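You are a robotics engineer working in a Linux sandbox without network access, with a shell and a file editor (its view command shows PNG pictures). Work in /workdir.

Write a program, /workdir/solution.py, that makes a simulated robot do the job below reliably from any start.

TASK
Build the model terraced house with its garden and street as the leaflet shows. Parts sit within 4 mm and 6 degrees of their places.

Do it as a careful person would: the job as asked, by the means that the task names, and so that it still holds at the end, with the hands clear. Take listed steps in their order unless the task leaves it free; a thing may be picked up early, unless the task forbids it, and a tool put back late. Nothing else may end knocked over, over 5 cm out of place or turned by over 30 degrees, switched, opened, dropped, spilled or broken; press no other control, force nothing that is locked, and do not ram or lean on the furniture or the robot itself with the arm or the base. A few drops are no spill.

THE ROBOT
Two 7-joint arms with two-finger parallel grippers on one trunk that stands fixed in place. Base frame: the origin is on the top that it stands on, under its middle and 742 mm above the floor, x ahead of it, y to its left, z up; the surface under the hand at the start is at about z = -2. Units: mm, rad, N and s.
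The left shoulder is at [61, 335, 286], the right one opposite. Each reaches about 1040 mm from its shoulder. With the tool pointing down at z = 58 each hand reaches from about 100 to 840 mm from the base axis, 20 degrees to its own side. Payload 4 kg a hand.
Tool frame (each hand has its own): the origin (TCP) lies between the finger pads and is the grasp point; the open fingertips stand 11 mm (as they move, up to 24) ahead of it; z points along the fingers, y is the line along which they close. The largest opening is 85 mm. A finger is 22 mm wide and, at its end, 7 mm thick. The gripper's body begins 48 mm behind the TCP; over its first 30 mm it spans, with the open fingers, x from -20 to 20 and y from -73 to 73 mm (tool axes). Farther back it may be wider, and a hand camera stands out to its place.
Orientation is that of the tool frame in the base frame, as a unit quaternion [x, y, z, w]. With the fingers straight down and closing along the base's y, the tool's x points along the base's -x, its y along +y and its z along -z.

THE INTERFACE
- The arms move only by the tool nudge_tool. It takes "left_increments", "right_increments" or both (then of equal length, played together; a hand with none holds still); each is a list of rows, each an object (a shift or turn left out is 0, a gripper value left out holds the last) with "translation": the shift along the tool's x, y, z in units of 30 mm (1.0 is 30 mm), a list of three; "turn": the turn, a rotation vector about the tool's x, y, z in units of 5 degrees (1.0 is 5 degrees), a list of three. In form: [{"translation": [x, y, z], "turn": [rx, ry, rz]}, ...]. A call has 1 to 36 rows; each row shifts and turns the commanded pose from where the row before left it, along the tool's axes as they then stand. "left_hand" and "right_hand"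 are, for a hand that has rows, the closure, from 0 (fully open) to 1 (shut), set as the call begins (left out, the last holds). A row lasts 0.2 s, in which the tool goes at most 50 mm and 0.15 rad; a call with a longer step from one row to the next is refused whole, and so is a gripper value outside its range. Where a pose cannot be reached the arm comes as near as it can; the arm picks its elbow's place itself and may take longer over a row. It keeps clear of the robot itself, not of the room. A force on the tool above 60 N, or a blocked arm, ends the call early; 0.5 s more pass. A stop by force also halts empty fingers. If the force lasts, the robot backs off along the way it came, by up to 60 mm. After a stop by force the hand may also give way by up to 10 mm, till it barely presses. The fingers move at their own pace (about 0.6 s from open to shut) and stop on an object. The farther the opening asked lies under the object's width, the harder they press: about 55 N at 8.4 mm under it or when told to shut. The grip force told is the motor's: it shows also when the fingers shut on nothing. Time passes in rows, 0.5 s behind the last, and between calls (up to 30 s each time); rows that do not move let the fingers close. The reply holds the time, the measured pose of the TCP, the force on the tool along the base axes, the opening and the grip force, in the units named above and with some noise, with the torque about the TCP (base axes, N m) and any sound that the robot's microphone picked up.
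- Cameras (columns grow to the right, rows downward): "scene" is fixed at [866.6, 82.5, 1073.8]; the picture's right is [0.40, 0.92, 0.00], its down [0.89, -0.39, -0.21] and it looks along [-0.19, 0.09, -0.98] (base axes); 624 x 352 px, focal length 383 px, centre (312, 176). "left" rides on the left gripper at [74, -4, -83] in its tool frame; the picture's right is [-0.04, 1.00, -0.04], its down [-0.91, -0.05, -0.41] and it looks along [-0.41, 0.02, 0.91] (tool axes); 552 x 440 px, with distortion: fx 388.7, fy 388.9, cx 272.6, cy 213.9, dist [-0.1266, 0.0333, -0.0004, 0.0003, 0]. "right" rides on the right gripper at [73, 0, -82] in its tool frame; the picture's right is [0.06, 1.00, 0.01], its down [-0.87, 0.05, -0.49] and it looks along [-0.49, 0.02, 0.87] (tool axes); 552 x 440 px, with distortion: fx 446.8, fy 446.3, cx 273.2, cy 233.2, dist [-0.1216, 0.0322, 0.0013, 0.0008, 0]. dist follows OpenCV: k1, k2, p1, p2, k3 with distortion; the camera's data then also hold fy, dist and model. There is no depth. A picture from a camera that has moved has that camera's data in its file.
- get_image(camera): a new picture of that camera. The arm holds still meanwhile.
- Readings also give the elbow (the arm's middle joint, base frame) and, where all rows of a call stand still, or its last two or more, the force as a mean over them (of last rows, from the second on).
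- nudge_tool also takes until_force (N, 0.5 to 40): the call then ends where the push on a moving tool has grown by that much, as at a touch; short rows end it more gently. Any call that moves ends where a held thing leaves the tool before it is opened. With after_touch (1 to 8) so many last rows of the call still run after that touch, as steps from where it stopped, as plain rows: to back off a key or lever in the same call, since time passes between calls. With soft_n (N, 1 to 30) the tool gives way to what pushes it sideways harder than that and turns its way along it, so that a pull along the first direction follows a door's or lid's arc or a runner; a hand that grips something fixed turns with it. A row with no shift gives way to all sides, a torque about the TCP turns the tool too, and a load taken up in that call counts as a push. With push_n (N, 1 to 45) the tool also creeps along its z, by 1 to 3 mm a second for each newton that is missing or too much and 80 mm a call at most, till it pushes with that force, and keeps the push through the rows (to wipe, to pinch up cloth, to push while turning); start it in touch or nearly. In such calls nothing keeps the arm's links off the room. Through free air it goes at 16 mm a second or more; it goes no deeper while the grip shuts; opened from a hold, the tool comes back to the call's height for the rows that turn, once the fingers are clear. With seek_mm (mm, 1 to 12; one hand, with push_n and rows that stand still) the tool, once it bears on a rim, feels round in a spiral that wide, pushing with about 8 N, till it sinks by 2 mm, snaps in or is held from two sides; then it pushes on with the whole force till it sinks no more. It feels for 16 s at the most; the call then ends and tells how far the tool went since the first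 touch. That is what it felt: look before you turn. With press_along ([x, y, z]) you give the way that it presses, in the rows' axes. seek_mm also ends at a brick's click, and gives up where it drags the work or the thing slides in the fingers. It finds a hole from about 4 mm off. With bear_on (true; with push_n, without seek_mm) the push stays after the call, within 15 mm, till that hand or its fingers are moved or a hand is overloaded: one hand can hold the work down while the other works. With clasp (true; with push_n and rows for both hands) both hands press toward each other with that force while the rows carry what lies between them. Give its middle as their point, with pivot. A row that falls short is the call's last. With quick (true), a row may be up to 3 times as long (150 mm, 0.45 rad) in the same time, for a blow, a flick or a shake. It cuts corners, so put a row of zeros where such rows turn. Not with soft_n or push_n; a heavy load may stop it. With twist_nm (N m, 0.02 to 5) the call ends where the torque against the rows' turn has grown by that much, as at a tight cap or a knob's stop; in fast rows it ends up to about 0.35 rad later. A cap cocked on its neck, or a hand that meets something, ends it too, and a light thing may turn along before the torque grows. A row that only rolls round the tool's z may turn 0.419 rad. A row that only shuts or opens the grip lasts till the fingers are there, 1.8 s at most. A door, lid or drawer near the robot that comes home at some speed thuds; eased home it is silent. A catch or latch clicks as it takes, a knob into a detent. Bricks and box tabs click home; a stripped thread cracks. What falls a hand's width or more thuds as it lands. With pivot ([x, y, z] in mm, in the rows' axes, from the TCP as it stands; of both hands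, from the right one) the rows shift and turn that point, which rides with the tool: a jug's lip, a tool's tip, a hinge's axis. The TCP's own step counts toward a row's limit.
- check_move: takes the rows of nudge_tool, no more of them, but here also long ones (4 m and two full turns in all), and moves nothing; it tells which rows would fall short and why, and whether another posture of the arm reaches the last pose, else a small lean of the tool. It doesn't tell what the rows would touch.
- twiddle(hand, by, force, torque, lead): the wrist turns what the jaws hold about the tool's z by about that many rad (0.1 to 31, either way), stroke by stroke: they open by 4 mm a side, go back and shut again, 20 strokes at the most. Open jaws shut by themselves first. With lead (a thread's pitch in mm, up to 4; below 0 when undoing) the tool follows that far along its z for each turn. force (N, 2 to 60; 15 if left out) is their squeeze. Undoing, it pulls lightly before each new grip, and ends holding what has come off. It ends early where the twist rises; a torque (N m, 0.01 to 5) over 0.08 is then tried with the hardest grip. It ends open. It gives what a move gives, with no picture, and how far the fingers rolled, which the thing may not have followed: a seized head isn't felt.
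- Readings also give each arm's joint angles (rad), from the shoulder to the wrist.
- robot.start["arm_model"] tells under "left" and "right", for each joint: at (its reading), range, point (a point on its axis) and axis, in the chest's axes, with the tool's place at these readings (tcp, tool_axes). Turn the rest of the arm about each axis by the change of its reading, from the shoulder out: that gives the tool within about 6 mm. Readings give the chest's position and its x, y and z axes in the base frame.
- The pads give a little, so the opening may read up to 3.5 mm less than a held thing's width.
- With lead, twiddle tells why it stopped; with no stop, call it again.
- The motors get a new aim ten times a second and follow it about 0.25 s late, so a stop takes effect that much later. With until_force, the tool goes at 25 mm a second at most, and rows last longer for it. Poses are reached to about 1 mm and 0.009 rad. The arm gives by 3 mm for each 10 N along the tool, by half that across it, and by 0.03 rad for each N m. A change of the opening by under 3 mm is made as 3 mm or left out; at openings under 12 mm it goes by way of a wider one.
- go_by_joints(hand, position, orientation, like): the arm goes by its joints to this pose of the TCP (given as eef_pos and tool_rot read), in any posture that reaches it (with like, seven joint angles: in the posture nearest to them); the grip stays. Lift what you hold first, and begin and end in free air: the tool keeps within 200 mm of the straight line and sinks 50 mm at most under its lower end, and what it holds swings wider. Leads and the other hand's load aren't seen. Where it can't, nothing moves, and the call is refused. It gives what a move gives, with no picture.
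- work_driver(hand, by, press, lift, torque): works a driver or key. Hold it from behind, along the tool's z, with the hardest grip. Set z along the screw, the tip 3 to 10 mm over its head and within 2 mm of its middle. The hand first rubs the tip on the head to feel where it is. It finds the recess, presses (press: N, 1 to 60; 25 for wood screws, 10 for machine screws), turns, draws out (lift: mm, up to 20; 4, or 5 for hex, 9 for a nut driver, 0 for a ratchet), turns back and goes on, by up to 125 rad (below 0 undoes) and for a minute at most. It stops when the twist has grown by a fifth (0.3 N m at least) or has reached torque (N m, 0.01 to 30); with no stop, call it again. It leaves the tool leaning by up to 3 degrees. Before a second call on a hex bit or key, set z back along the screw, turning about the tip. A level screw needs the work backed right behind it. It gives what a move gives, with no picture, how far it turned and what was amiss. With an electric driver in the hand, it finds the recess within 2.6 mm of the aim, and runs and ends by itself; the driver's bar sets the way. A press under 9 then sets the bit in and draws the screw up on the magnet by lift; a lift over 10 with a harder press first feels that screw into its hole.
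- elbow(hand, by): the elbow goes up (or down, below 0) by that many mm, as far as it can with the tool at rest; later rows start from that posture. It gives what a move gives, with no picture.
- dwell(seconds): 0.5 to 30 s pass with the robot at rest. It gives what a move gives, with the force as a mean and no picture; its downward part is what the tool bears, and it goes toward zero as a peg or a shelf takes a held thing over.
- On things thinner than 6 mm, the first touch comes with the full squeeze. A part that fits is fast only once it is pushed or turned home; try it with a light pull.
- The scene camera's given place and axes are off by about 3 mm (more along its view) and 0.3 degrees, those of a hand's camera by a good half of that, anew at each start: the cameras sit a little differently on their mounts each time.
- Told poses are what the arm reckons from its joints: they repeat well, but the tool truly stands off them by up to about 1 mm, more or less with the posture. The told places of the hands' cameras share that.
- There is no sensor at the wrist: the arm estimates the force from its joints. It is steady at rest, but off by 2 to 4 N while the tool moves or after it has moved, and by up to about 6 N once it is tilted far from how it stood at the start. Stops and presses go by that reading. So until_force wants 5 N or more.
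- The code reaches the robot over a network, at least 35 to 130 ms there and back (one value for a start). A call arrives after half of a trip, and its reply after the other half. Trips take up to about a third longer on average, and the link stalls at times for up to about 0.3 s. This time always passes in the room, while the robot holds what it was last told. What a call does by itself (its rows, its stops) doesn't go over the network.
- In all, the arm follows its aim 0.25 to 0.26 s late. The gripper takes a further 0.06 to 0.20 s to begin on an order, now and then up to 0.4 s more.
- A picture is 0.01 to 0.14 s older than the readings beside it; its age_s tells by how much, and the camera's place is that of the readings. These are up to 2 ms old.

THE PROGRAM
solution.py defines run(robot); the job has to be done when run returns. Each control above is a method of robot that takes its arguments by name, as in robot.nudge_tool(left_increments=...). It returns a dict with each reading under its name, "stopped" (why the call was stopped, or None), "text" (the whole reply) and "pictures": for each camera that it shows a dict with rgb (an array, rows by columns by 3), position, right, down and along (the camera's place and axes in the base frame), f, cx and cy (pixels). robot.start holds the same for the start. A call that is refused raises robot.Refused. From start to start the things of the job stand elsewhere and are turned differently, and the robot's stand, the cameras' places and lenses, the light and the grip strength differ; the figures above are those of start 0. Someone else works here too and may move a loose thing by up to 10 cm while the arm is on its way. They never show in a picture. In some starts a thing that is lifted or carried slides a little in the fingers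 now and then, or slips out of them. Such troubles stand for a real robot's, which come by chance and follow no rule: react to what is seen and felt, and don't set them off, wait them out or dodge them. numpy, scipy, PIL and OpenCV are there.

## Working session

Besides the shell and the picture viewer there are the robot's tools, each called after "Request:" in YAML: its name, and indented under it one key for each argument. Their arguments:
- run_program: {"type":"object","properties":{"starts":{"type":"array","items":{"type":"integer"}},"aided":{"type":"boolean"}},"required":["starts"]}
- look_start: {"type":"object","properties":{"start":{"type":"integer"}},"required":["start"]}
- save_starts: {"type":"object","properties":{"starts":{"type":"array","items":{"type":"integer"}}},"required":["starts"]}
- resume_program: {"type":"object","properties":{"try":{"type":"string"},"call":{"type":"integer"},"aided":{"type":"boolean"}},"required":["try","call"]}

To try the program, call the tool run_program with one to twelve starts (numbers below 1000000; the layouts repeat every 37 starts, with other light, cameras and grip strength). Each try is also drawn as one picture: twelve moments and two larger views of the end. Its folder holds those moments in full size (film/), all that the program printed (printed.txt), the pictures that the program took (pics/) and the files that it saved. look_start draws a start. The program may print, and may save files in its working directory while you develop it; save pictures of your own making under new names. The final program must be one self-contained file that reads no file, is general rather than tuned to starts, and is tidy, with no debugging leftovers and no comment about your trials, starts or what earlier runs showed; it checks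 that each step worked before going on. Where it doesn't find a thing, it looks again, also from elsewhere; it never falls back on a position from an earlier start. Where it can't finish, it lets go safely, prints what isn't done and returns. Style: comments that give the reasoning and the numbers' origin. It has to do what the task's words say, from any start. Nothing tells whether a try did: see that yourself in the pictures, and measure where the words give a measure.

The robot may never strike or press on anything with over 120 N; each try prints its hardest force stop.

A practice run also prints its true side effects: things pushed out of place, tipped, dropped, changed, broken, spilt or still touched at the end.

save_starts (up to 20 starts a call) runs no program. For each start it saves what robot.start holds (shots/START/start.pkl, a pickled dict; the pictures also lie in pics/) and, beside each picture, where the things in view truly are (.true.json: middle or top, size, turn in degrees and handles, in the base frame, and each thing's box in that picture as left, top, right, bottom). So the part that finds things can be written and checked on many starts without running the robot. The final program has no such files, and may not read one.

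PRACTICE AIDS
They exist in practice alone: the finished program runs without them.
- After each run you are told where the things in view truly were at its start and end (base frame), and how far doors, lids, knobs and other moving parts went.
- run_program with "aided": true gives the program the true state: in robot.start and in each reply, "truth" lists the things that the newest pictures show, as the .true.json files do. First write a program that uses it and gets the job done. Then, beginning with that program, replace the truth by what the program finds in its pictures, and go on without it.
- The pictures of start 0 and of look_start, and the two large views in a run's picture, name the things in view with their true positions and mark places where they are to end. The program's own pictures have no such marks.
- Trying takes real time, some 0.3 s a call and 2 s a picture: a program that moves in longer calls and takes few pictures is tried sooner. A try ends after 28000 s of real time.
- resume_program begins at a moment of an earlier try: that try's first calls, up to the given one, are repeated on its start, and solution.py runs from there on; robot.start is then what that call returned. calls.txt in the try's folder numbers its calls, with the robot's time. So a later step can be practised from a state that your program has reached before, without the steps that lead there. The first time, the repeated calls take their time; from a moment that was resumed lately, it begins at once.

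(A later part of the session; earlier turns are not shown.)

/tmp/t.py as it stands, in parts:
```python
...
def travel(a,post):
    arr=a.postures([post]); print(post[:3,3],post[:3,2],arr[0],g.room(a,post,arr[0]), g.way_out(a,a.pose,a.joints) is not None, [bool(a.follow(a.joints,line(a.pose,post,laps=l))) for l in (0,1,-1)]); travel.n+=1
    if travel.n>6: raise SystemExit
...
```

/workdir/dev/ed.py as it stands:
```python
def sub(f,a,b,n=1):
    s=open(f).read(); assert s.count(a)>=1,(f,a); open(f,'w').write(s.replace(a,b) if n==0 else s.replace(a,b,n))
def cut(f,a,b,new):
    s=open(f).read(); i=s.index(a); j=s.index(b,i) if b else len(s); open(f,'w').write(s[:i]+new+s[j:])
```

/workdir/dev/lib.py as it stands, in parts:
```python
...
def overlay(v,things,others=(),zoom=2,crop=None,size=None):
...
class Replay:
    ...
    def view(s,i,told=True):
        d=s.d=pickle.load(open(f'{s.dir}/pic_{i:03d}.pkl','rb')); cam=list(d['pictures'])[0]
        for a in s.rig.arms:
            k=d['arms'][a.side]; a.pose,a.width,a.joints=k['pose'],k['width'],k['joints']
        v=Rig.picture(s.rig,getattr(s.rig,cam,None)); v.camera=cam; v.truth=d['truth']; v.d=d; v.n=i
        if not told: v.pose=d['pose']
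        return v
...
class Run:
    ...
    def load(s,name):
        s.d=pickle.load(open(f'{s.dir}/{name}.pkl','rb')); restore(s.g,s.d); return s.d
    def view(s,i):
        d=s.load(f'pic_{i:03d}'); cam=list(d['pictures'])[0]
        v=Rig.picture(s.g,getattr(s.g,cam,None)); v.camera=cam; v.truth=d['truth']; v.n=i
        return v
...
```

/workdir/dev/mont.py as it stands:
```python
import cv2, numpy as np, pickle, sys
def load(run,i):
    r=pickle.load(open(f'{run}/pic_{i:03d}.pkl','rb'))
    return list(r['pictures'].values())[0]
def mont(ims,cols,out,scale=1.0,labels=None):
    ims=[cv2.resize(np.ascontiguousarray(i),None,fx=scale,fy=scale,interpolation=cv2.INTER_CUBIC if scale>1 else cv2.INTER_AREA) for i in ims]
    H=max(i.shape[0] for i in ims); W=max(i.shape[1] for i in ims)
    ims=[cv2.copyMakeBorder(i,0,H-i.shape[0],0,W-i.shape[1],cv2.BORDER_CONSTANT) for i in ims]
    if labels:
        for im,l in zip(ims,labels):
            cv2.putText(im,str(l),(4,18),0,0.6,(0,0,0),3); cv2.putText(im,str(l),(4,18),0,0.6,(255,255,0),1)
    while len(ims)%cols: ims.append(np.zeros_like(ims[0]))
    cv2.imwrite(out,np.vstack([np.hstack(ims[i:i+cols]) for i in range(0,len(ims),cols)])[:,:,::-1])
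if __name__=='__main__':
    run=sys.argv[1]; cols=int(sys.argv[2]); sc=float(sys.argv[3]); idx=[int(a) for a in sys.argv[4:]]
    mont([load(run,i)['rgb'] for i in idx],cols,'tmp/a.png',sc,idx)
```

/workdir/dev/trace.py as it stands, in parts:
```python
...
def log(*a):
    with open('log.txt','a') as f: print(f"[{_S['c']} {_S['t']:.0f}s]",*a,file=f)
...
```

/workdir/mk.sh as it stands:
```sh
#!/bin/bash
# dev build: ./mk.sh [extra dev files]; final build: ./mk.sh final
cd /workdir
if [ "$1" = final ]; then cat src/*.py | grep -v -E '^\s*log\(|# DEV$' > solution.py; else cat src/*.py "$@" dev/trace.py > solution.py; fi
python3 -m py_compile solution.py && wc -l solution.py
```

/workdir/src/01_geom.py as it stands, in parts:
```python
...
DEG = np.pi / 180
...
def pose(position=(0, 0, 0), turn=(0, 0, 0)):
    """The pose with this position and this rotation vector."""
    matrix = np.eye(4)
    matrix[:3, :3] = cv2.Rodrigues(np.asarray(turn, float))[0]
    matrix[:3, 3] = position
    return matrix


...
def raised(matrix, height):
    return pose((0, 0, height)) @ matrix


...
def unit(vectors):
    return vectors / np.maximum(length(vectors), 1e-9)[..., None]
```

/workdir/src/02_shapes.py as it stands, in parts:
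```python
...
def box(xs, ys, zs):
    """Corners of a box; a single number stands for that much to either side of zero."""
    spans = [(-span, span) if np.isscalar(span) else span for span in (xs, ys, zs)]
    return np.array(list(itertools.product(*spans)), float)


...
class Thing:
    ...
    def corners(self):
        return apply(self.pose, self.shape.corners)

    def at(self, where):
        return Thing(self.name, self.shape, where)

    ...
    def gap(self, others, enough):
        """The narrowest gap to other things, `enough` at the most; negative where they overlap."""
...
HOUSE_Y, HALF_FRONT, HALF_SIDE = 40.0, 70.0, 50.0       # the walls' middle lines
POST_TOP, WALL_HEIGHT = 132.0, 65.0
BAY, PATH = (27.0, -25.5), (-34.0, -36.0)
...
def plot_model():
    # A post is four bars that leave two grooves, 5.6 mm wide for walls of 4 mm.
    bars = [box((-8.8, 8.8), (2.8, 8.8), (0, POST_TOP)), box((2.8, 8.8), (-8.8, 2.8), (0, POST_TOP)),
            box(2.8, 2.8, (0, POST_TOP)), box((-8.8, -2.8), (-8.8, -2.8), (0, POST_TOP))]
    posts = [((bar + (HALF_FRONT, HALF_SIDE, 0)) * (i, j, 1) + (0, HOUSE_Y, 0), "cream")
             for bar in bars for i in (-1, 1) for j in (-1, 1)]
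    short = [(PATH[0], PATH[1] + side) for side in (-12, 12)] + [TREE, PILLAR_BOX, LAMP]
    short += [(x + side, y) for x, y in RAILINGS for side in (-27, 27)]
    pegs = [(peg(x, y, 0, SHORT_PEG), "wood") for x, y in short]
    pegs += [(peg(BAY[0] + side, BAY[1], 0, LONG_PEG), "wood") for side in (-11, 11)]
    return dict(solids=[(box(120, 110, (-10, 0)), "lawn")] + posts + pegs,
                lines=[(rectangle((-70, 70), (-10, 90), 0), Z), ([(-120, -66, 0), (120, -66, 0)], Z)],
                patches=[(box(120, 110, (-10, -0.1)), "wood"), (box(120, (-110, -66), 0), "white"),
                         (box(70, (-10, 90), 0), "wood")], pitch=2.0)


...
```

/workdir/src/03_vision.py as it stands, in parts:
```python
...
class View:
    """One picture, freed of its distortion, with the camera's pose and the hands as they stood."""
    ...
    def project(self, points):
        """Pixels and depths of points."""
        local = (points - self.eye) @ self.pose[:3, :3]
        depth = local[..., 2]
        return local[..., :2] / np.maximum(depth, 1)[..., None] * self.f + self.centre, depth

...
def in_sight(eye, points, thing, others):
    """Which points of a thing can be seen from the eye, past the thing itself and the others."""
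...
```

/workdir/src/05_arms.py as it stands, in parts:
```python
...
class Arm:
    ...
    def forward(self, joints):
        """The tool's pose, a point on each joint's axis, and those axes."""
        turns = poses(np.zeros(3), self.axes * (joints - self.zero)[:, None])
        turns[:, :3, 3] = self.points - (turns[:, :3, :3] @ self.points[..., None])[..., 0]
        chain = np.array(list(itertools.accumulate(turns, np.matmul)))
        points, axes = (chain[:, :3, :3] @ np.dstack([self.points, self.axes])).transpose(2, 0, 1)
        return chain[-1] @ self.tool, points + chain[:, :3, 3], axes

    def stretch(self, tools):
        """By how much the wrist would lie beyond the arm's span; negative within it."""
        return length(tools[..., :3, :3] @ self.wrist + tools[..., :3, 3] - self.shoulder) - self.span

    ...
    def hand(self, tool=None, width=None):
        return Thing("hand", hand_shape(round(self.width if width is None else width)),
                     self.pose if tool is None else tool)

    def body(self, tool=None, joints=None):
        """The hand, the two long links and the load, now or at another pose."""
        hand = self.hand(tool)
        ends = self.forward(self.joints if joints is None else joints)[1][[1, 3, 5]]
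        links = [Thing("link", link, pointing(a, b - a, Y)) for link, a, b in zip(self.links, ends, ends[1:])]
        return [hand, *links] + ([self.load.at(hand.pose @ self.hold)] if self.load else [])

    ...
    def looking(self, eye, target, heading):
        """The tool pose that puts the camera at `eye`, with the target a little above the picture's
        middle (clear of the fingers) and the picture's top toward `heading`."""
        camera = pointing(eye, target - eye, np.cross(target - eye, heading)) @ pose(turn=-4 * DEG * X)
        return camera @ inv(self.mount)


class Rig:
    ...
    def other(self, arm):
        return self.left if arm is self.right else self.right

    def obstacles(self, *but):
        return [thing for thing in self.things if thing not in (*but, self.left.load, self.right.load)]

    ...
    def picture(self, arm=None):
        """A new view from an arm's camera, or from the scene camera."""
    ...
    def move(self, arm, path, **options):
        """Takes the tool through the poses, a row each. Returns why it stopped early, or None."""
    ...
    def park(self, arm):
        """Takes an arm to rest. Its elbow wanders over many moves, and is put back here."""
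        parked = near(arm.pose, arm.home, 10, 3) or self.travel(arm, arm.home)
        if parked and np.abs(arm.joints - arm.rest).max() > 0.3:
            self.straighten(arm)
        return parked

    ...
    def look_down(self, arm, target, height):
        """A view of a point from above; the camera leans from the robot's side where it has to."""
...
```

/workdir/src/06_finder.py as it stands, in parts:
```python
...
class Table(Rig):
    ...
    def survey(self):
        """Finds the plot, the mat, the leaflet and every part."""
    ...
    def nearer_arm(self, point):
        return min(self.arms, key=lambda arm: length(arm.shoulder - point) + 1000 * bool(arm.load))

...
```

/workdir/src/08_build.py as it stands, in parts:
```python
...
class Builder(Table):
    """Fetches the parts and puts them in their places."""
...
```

```bash
cd /workdir && python3 - <<'E'
import sys; sys.path.insert(0,'dev')
from ed import *
sub('src/02_shapes.py','POST_TOP, WALL_HEIGHT = 132.0, 65.0','POST_TOP, WALL_HEIGHT = 131.0, 65.0')
sub('src/02_shapes.py','(box(120, 110, (-10, 0)), "lawn")','(box(120, 110, (-11.5, 0)), "lawn")')
sub('src/02_shapes.py','(box(120, 110, (-10, -0.1)), "wood")','(box(120, 110, (-11.5, -0.1)), "wood")')
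E
cat > dev/e8.py <<'E'

def run(robot):
    g=Builder(robot); g.survey()
    for name in ('railing','tree','pillar box','lamp','pot','stack'):
        for t in [t for t in g.things if t.name==name][:1]:
            w=g.nearer_arm(t.middle); g.park(g.other(w)); n=0; used=[]; c=t.middle
            for rise in (15,25,35,50):
                for b in range(0,360,15):
                    out=np.array([np.cos(b*DEG),np.sin(b*DEG),np.tan(rise*DEG)])*np.cos(rise*DEG); eye=c+200*out
                    if n<4 and all(abs((b-u+180)%360-180)>40 for u in used) and in_sight(eye,t.corners+0.5*Z,t.at(raised(t.pose,999)),g.obstacles(t)).mean()>0.9:
                        post=w.looking(eye,c,-Z)
                        if w.stretch(post)<-10 and w.hand(post).gap(g.things,25)>=25 and g.travel(w,post):
                            g.move(w,[w.pose]); v=g.picture(w); log('portrait',name,v.n,rise,b); n+=1; used.append(b)
            v=g.look_down(w,c,200); log('portrait',name,v and v.n,'top')
E
./mk.sh dev/e8.py
```

```text
1886 solution.py
```

Request:
run_program:
  starts: [38,42]
  aided: true

```text
start 38: the program ran to its end; ended at 306 s after 209 calls; force stops 1, the hardest at 60 N; side effects: airer was pushed out of place; hand towel was pushed out of place; guest towel was pushed out of place; wash cloth was pushed out of place; picture: runs/018_start38/film.png
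truly, at the start (base frame, mm): model house plot middle [507.0, 91.0, 66.0], turned 99.0 degrees; yard wall middle [521.0, -133.0, 30.0], turned -104.0 degrees; front door wall middle [471.0, -132.0, 30.0], turned 85.0 degrees; two window wall middle [385.0, -143.0, 30.0], turned -92.0 degrees; two window wall middle [592.0, -130.0, 30.0], turned 73.0 degrees; plain brick wall middle [507.0, -277.0, 30.0], turned -110.0 degrees; plain brick wall middle [578.0, -284.0, 30.0], turned 90.0 degrees; plain brick wall middle [404.0, -274.0, 30.0], turned -97.0 degrees; plain brick wall middle [485.0, -256.0, 30.0], turned -106.0 degrees; bay window middle [632.0, 256.0, 21.0], turned -75.0 degrees; bay roof middle [582.0, 316.0, 4.0], turned 75.0 degrees; slate roof middle [393.0, 324.0, 39.0], turned -148.0 degrees; chimney stack middle [516.0, 361.0, 11.0], turned -59.0 degrees; chimney pot middle [507.0, -54.0, 8.0], turned 32.0 degrees; chimney pot middle [662.0, 33.0, 8.0], turned -74.0 degrees; tiled path middle [649.0, 525.0, -3.0], turned -179.0 degrees
truly, at the end (base frame, mm): model house plot middle [507.0, 91.0, 66.0], turned 99.0 degrees; yard wall middle [521.0, -133.0, 30.0], turned -104.0 degrees; front door wall middle [471.0, -132.0, 30.0], turned 85.0 degrees; two window wall middle [385.0, -143.0, 30.0], turned -92.0 degrees; two window wall middle [592.0, -130.0, 30.0], turned 73.0 degrees; plain brick wall middle [507.0, -277.0, 30.0], turned -110.0 degrees; plain brick wall middle [578.0, -284.0, 30.0], turned 90.0 degrees; plain brick wall middle [404.0, -274.0, 30.0], turned -97.0 degrees; plain brick wall middle [485.0, -256.0, 30.0], turned -106.0 degrees; bay window middle [632.0, 256.0, 21.0], turned -75.0 degrees; bay roof middle [582.0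, 316.0, 4.0], turned 75.0 degrees; slate roof middle [393.0, 324.0, 39.0], turned -148.0 degrees; chimney stack middle [516.0, 361.0, 11.0], turned -59.0 degrees; tiled path middle [649.0, 525.0, -3.0], turned -179.0 degrees; garden railing middle [679.0, 241.0, 14.0], turned -70.0 degrees; garden railing middle [639.0, 339.0, 14.0], turned 69.0 degrees
real 487 cpu 35 sim 306 pics 49

start 42: the program ran to its end; ended at 365 s after 228 calls; force stops 0; side effects: none; picture: runs/018_start42/film.png
truly, at the start (base frame, mm): model house plot middle [537.0, 52.0, 77.0], turned 85.0 degrees; yard wall middle [495.0, -147.0, 38.0], turned 84.0 degrees; front door wall middle [400.0, -141.0, 38.0], turned -96.0 degrees; two window wall middle [623.0, -176.0, 38.0], turned -97.0 degrees; two window wall middle [567.0, -154.0, 38.0], turned 84.0 degrees; plain brick wall middle [524.0, -300.0, 38.0], turned -85.0 degrees; plain brick wall middle [639.0, -306.0, 38.0], turned -99.0 degrees; plain brick wall middle [393.0, -304.0, 38.0], turned -87.0 degrees; plain brick wall middle [495.0, -275.0, 38.0], turned -92.0 degrees; bay window middle [651.0, 201.0, 28.0], turned -35.0 degrees; bay roof middle [710.0, 257.0, 11.0], turned -175.0 degrees; slate roof middle [515.0, 319.0, 49.0], turned 111.0 degrees; chimney stack middle [632.0, 338.0, 17.0], turned 44.0 degrees; chimney pot middle [688.0, 76.0, 15.0], turned -2.0 degrees; chimney pot middle [671.0, 17.0, 15.0], turned -34.0 degrees; tiled path middle [737.0, 426.0, 10.0], turned -95.0 degrees
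truly, at the end (base frame, mm): model house plot middle [537.0, 52.0, 77.0], turned 85.0 degrees; yard wall middle [495.0, -147.0, 38.0], turned 84.0 degrees; front door wall middle [400.0, -141.0, 38.0], turned -96.0 degrees; two window wall middle [623.0, -176.0, 38.0], turned -97.0 degrees; two window wall middle [567.0, -154.0, 38.0], turned 84.0 degrees; plain brick wall middle [524.0, -300.0, 38.0], turned -85.0 degrees; plain brick wall middle [639.0, -306.0, 38.0], turned -99.0 degrees; plain brick wall middle [393.0, -304.0, 38.0], turned -87.0 degrees; plain brick wall middle [495.0, -275.0, 38.0], turned -92.0 degrees; bay window middle [651.0, 201.0, 28.0], turned -35.0 degrees; bay roof middle [710.0, 257.0, 11.0], turned -175.0 degrees; slate roof middle [515.0, 319.0, 49.0], turned 111.0 degrees; chimney stack middle [632.0, 338.0, 17.0], turned 44.0 degrees; tiled path middle [737.0, 426.0, 10.0], turned -95.0 degrees; garden railing middle [734.0, 142.0, 21.0], turned -106.0 degrees; garden railing middle [727.0, 336.0, 21.0], turned -67.0 degrees
real 694 cpu 42 sim 365 pics 50
```

```bash
cd /workdir && for s in 38 42; do grep -E 'portrait|survey' runs/018_start$s/log.txt | cut -d']' -f2- | tr -s ' ' | sed 's/portrait//' | tr '\n' ';'; echo; done
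```

```text
 survey 0.9385 [] [('plot', array([506.73, 91.55, 8.52]), 0.69), ('mat', array([539.34, 72.44, -2.27]), 0.46), ('leaflet', array([272.24, -52.81, -9.31]), 0.61)];  railing 21 15 90;  railing 22 15 255;  railing 23 35 135;  railing 24 top;  tree 25 15 105;  tree 26 25 255;  tree 27 35 0;  tree 28 35 45;  tree 29 top;  pillar box 30 15 105;  pillar box 31 15 270;  pillar box 32 25 150;  pillar box 33 35 195;  pillar box 34 top;  lamp 35 15 90;  lamp 36 15 135;  lamp 37 15 285;  lamp 38 25 240;  lamp 39 top;  pot 40 15 75;  pot 41 35 120;  pot 42 50 210;  pot 43 top;  stack 44 25 75;  stack 45 25 300;  stack 46 35 0;  stack 47 50 150;  stack 48 top;
 survey 0.9953 [] [('plot', array([536.58, 51.54, 16.24]), 0.62), ('mat', array([572.62, 68.55, 4.8 ]), 0.52), ('leaflet', array([329.88, -21.52, -2.67]), 0.71)];  railing 21 25 240;  railing 22 35 90;  railing 23 35 135;  railing 24 50 180;  railing 25 top;  tree 26 15 90;  tree 27 15 135;  tree 28 25 225;  tree 29 25 330;  tree 30 top;  pillar box 31 25 90;  pillar box 32 25 135;  pillar box 33 25 180;  pillar box 34 25 240;  pillar box 35 top;  lamp 36 15 165;  lamp 37 15 300;  lamp 38 25 210;  lamp 39 25 255;  lamp 40 top;  pot 41 25 75;  pot 42 50 165;  pot 43 50 225;  pot 44 top;  stack 45 25 75;  stack 46 25 285;  stack 47 35 120;  stack 48 35 210;  stack 49 top;
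```

View /workdir/runs/018_start38/film.png

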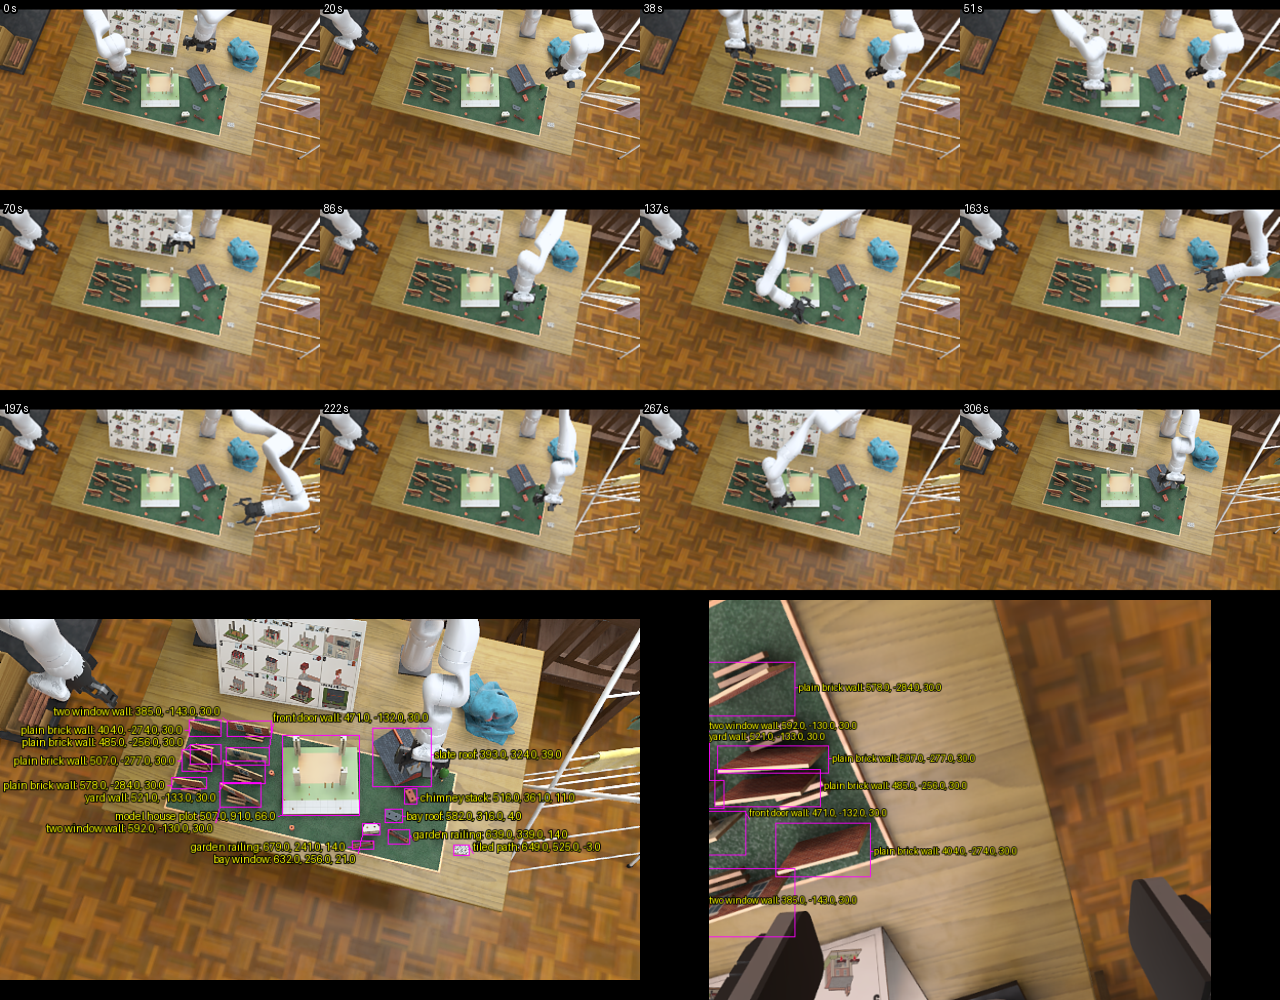

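```bash
cd /workdir && grep -n -B3 -A1 'stopped' runs/018_start38/moves.txt | cut -c1-260; grep portrait runs/018_start38/log.txt | cut -c1-50 | tr '\n' ' '
```

```text
77-101 152.6 nudge l 19 {} [625.8, 242.8, 102.1] F [-1.6, 1.6, -1.3] w 85.1 0.0 q [ 0.21  0.66  0.03  1.69  0.11  0.5  -0.34]  
78-102 153.3 nudge l 1 {} [625.8, 242.8, 102.5] F [-1.5, 1.6, -1.4] w 85.1 0.0 q [ 0.21  0.66  0.03  1.69  0.11  0.5  -0.34]  
79-104 154.3 nudge l 1 {} [625.8, 242.9, 102.4] F [-1.5, 1.6, -1.4] w 85.1 0.0 q [ 0.21  0.66  0.03  1.69  0.11  0.5  -0.34]  
80:105 157.5 nudge l 15 {} [485.2, 475.3, 110.6] F [-2.3, -0.2, 0.5] w 85.1 0.1 q [-0.75  1.   -0.16  1.25 -0.4   1.55 -0.41] stopped in row 14 (left hand): the arm was blocked; the commanded pose is now the measured one 
81-106 158.3 nudge l 1 {} [486.0, 475.4, 111.9] F [-2.4, -1.1, -1.5] w 85.1 0.0 q [-0.74  1.   -0.16  1.25 -0.4   1.55 -0.41]  
82:107 159.3 nudge l 5 {} [477.8, 484.6, 113.0] F [-3.4, -0.8, -1.6] w 85.1 0.1 q [-0.78  1.01 -0.15  1.25 -0.42  1.57 -0.43] stopped in row 3 (left hand): the arm was blocked; the commanded pose is now the measured one 
83-108 160.1 nudge l 1 {} [478.4, 484.8, 113.8] F [-3.7, -0.7, -1.1] w 85.1 0.1 q [-0.78  1.01 -0.15  1.25 -0.43  1.57 -0.43]  
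84-109 161.8 nudge l 6 {} [419.0, 516.6, 105.3] F [-4.1, -1.4, -2.5] w 85.1 0.1 q [-1.02  0.96 -0.06  1.55 -0.65  1.44 -0.55]  
85-110 162.6 nudge l 1 {} [418.9, 516.5, 105.1] F [-4.1, -1.1, -2.4] w 85.1 0.1 q [-1.02  0.96 -0.06  1.55 -0.65  1.44 -0.55]  
86-112 163.4 nudge l 1 {} [418.9, 516.5, 105.1] F [-4.1, -1.1, -2.6] w 85.1 0.1 q [-1.02  0.96 -0.06  1.55 -0.65  1.44 -0.55]  
87:113 164.9 nudge l 7 {} [394.1, 499.4, 104.4] F [-3.9, -0.2, -2.5] w 85.1 0.0 q [-1.17  0.81 -0.04  2.01 -0.94  1.11 -0.41] stopped in row 5 (left hand): the force on the tool passed its limit at 60 N (the readings are from after the stop); the commanded pos
88-114 165.8 nudge l 1 {} [394.3, 499.1, 104.1] F [-4.2, 0.1, -2.0] w 85.1 0.0 q [-1.17  0.81 -0.04  2.01 -0.94  1.11 -0.41]  
89:115 166.6 nudge l 4 {} [394.3, 500.8, 103.7] F [-4.1, 0.2, -2.9] w 85.1 0.0 q [-1.17  0.81 -0.04  2.01 -0.95  1.1  -0.41] stopped in row 2 (left hand): the arm was blocked (forearm on something outside); the commanded pose is now the measured one 
90-116 167.6 nudge l 1 {} [394.3, 500.6, 103.7] F [-4.0, 0.2, -2.9] w 85.1 0.0 q [-1.17  0.81 -0.04  2.01 -0.95  1.1  -0.41]  
[91 130s] portrait railing 21 15 90 [95 138s] portrait railing 22 15 255 [99 147s] portrait railing 23 35 135 [103 153s] portrait railing 24 top [111 163s] portrait tree 25 15 105 [120 179s] portrait tree 26 25 255 [124 184s] portrait tree 27 35 0 [128 188s] portrait tree 28 35 45 [132 192s] portrait tree 29 top [136 197s] portrait pillar box 30 15 105 [140 206s] portrait pillar box 31 15 270 [144 211s] portrait pillar box 32 25 150 [148 215s] portrait pillar box 33 35 195 [152 222s] portrait pillar box 34 top [156 227s] portrait lamp 35 15 90 [160 230s] portrait lamp 36 15 135 [164 240s] portrait lamp 37 15 285 [168 243s] portrait lamp 38 25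 240 [172 249s] portrait lamp 39 top [176 254s] portrait pot 40 15 75 [180 258s] portrait pot 41 35 120 [185 268s] portrait pot 42 50 210 [189 276s] portrait pot 43 top [193 282s] portrait stack 44 25 75 [197 288s] portrait stack 45 25 300 [201 292s] portrait stack 46 35 0 [205 298s] portrait stack 47 50 150 [209 306s] portrait stack 48 top 
```

```bash
cd /workdir && cat > dev/c3.py <<'E'
from lib import *
ims=[]
for st in range(37,49):
    r=Replay(f'008_start{st}'); d=pickle.load(open(f'{r.dir}/pic_000.pkl','rb')); v=View(d['pictures']['scene']); im=v.rgb.copy()
    for z,c in ((0,(255,255,0)),):
        for x in range(0,1001,200):
            for y in range(-800,801,200):
                p=v.project(np.array([x,y,z],float))[0]; cv2.circle(im,tuple(p.round().astype(int)),2,(255,0,0) if y==0 else c,-1)
    ims.append(im)
mont(ims,3,'/workdir/tmp/a.png')
E
cd dev && python3 c3.py
```

```text
(no output)
```

View /workdir/tmp/a.png

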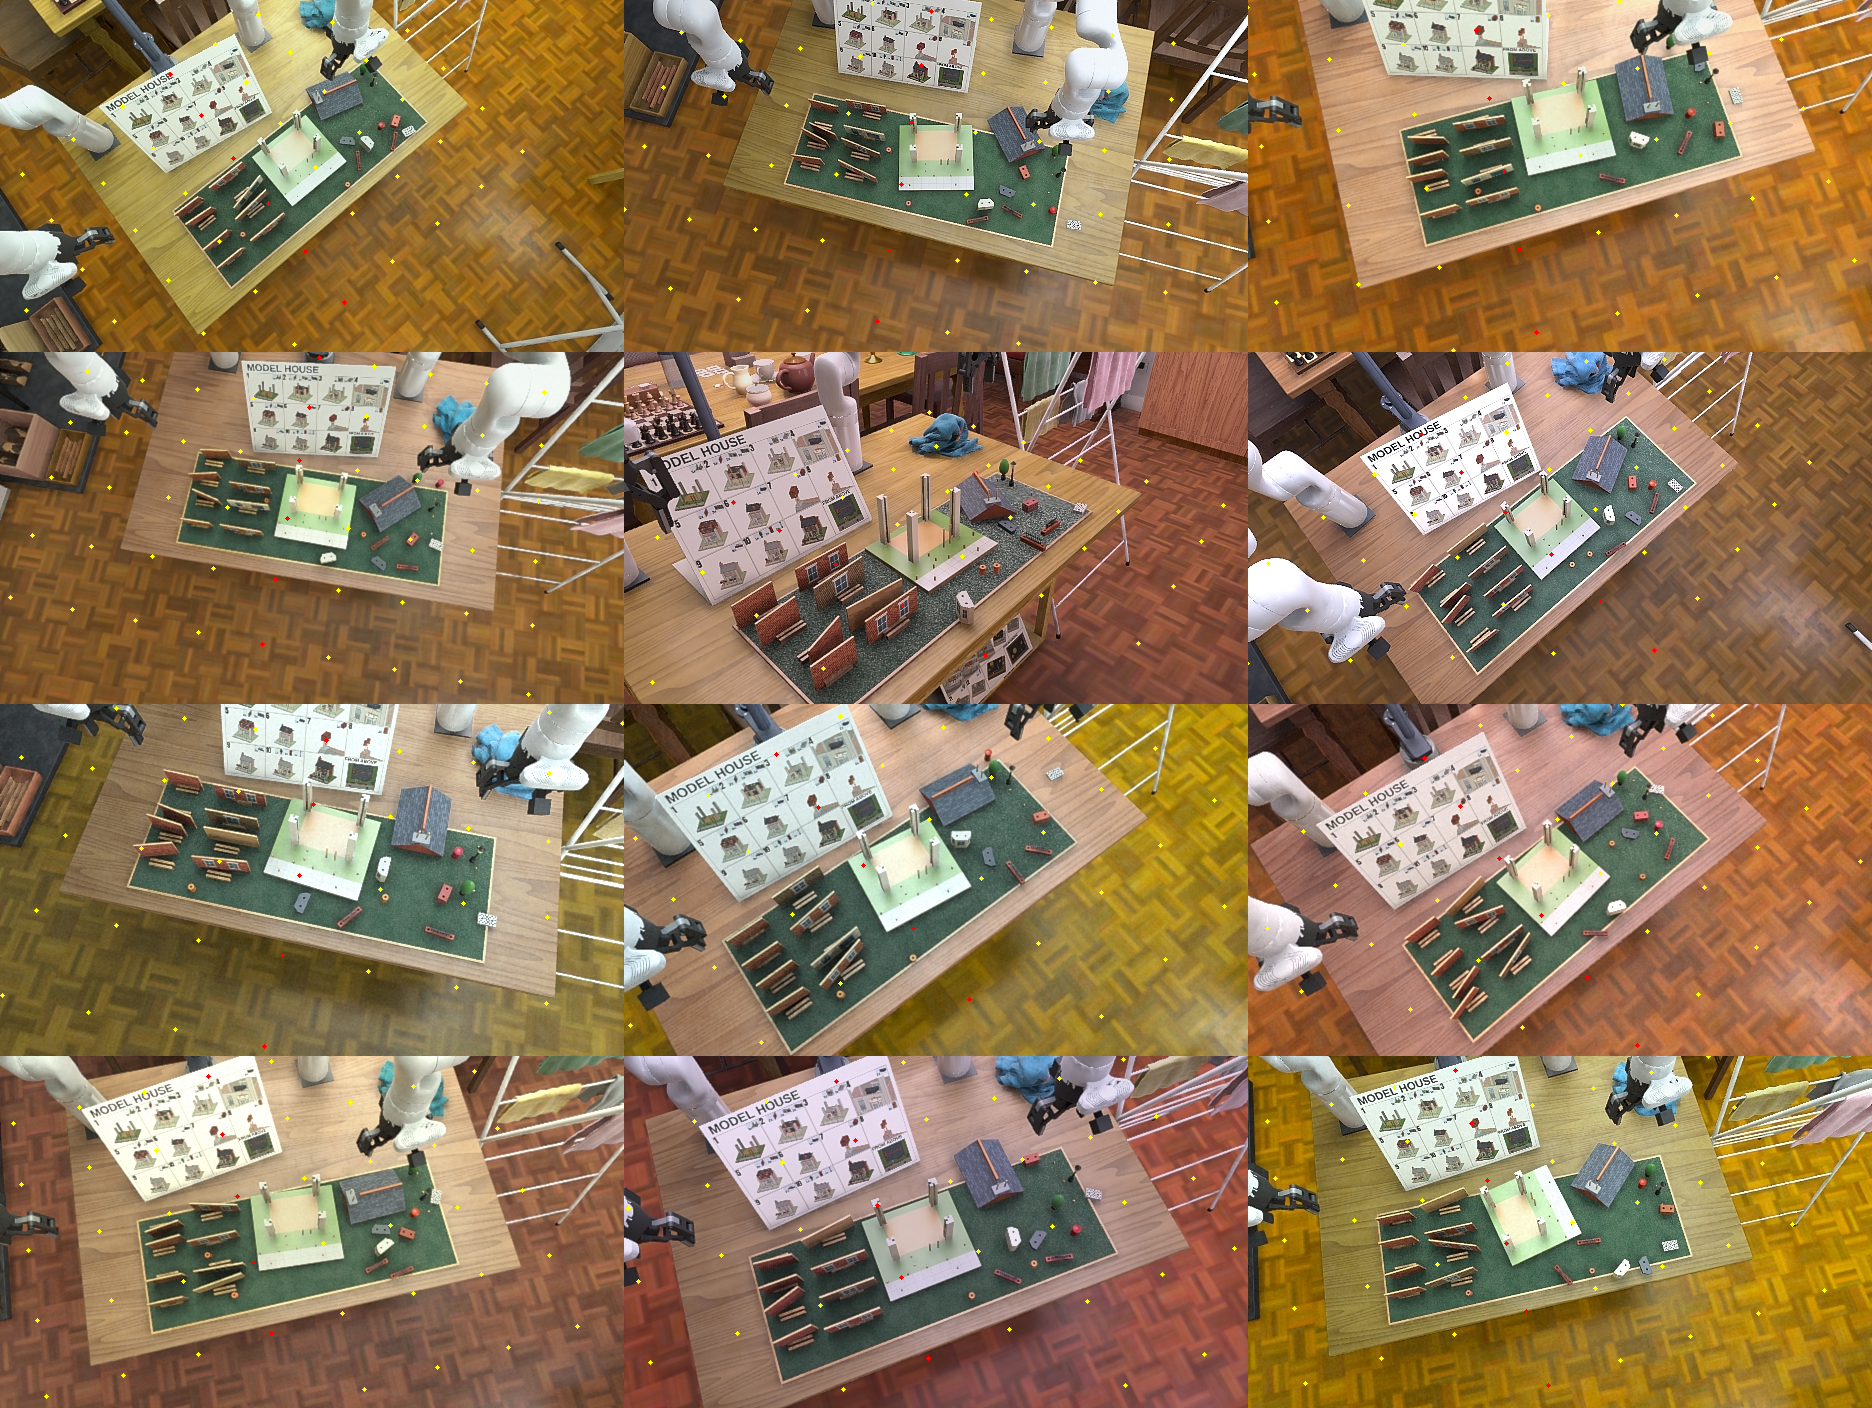

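```bash
cd /workdir
cat > dev/c3.py <<'E'
from lib import *
r=Run('018_start38'); r.view(25); a=r.g.left
for q in ([-0.75,1.,-0.16,1.25,-0.4,1.55,-0.41],[-1.17,0.81,-0.04,2.01,-0.94,1.11,-0.41]):
    q=np.array(q); T,P,_=a.forward(q); print(T[:3,3],'wrist',P[5],'elbow',P[3],[p.corners[:,1].max().round() for p in a.body(T,q)])
ims=[]
for run,name,idx in (('018_start38','railing',(21,22)),('018_start42','railing',(22,)),('018_start38','tree',(25,27)),('018_start42','tree',(26,)),('018_start38','pillar box',(30,31)),('018_start42','pillar box',(32,)),('018_start38','lamp',(35,36)),('018_start42','lamp',(36,)),('018_start38','pot',(40,41)),('018_start42','stack',(45,))):
    r=Run(run)
    for i in idx:
        v=r.view(i); p=[t for t in r.g.things if t.name==name][0]
        ims.append(overlay(v,[p.at(raised(p.pose,999))],crop=p,size=380))
mont(ims,5,'/workdir/tmp/a.png')
E
cd dev && python3 c3.py
```

```text
[485.28 476.04 112.38] wrist [528.98 700.58 320.85] elbow [315.05 575.   514.14] [np.float64(764.0), np.float64(643.0), np.float64(766.0)]
[391.37 500.51 102.76] wrist [229.09 697.01 278.39] elbow [173.98 612.54 576.25] [np.float64(761.0), np.float64(681.0), np.float64(759.0)]
```

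View /workdir/tmp/a.png

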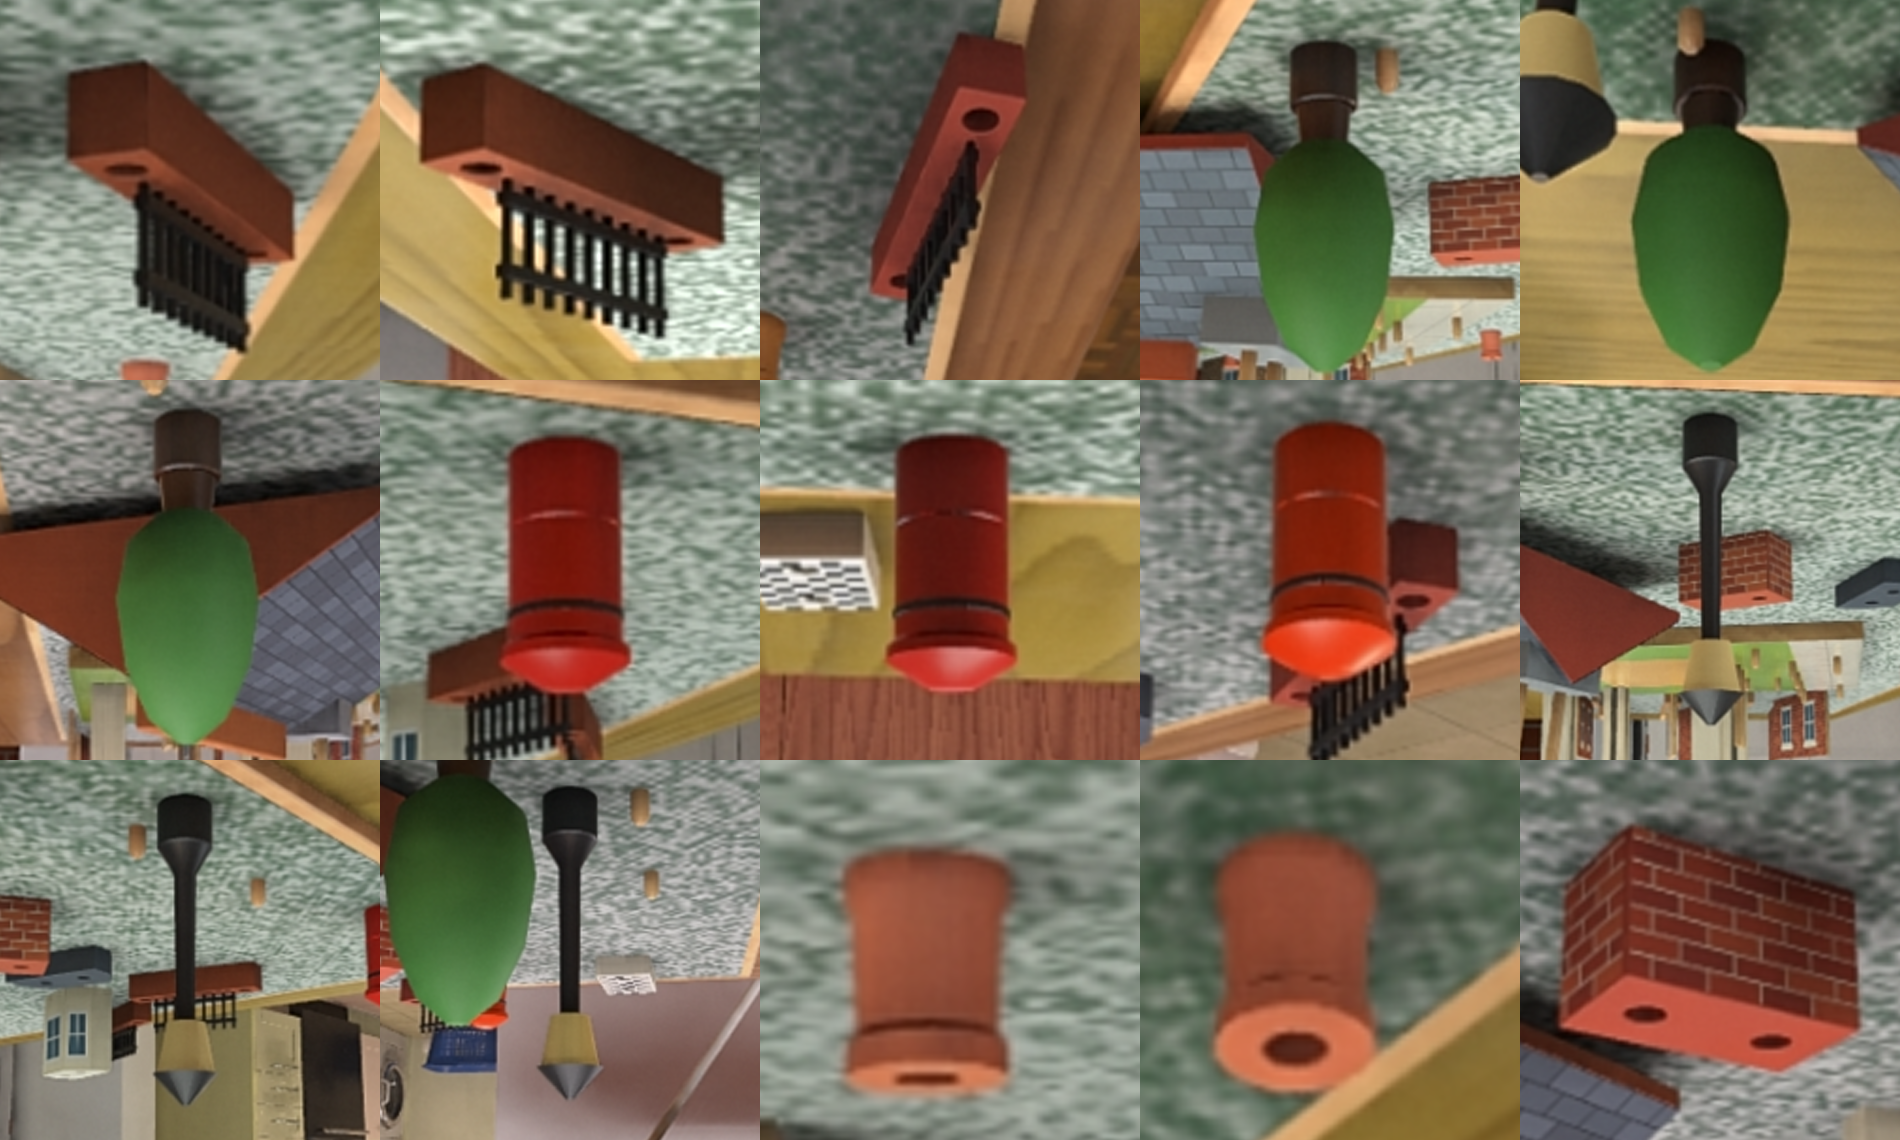

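```bash
cd /workdir && cat > dev/c3.py <<'E'
from lib import *
ims=[]
for run,name,i in (('018_start38','tree',25),('018_start42','tree',26),('018_start38','pillar box',31),('018_start38','lamp',36),('018_start42','lamp',36),('018_start38','pot',40),('018_start38','railing',22)):
    r=Run(run); v=r.view(i); p=[t for t in r.g.things if t.name==name][0]; s=r.g.scale
    o=p.pose[:3,3]; x=unit(np.cross(Z,v.eye-o)) if name!='railing' else p.pose[:3,0]; W=26 if name=='railing' else 17 if name=='tree' else 12; k=8
    gx,gz=np.meshgrid(np.arange(-W,W,1/k),np.arange(-5,105,1/k)[::-1]); P=o+s*(gx[...,None]*x+gz[...,None]*Z)
    im=cv2.remap(v.rgb,v.project(P)[0].astype(np.float32),None,cv2.INTER_CUBIC); im=(255*(im/255)**0.75).astype(np.uint8)
    for z in range(0,105,5):
        for xx in range(-25,26,5): cv2.circle(im,(int((xx+W)*k),int((105-z)*k)),1,(0,255,255),-1)
        if z%10==0: cv2.putText(im,str(z),(0,int((105-z)*k)),0,0.45,(255,255,0),1)
    ims.append(im)
cv2.imwrite('/workdir/tmp/a.png',np.hstack(ims)[...,::-1])
E
cd dev && python3 c3.py
```

```text
(no output)
```

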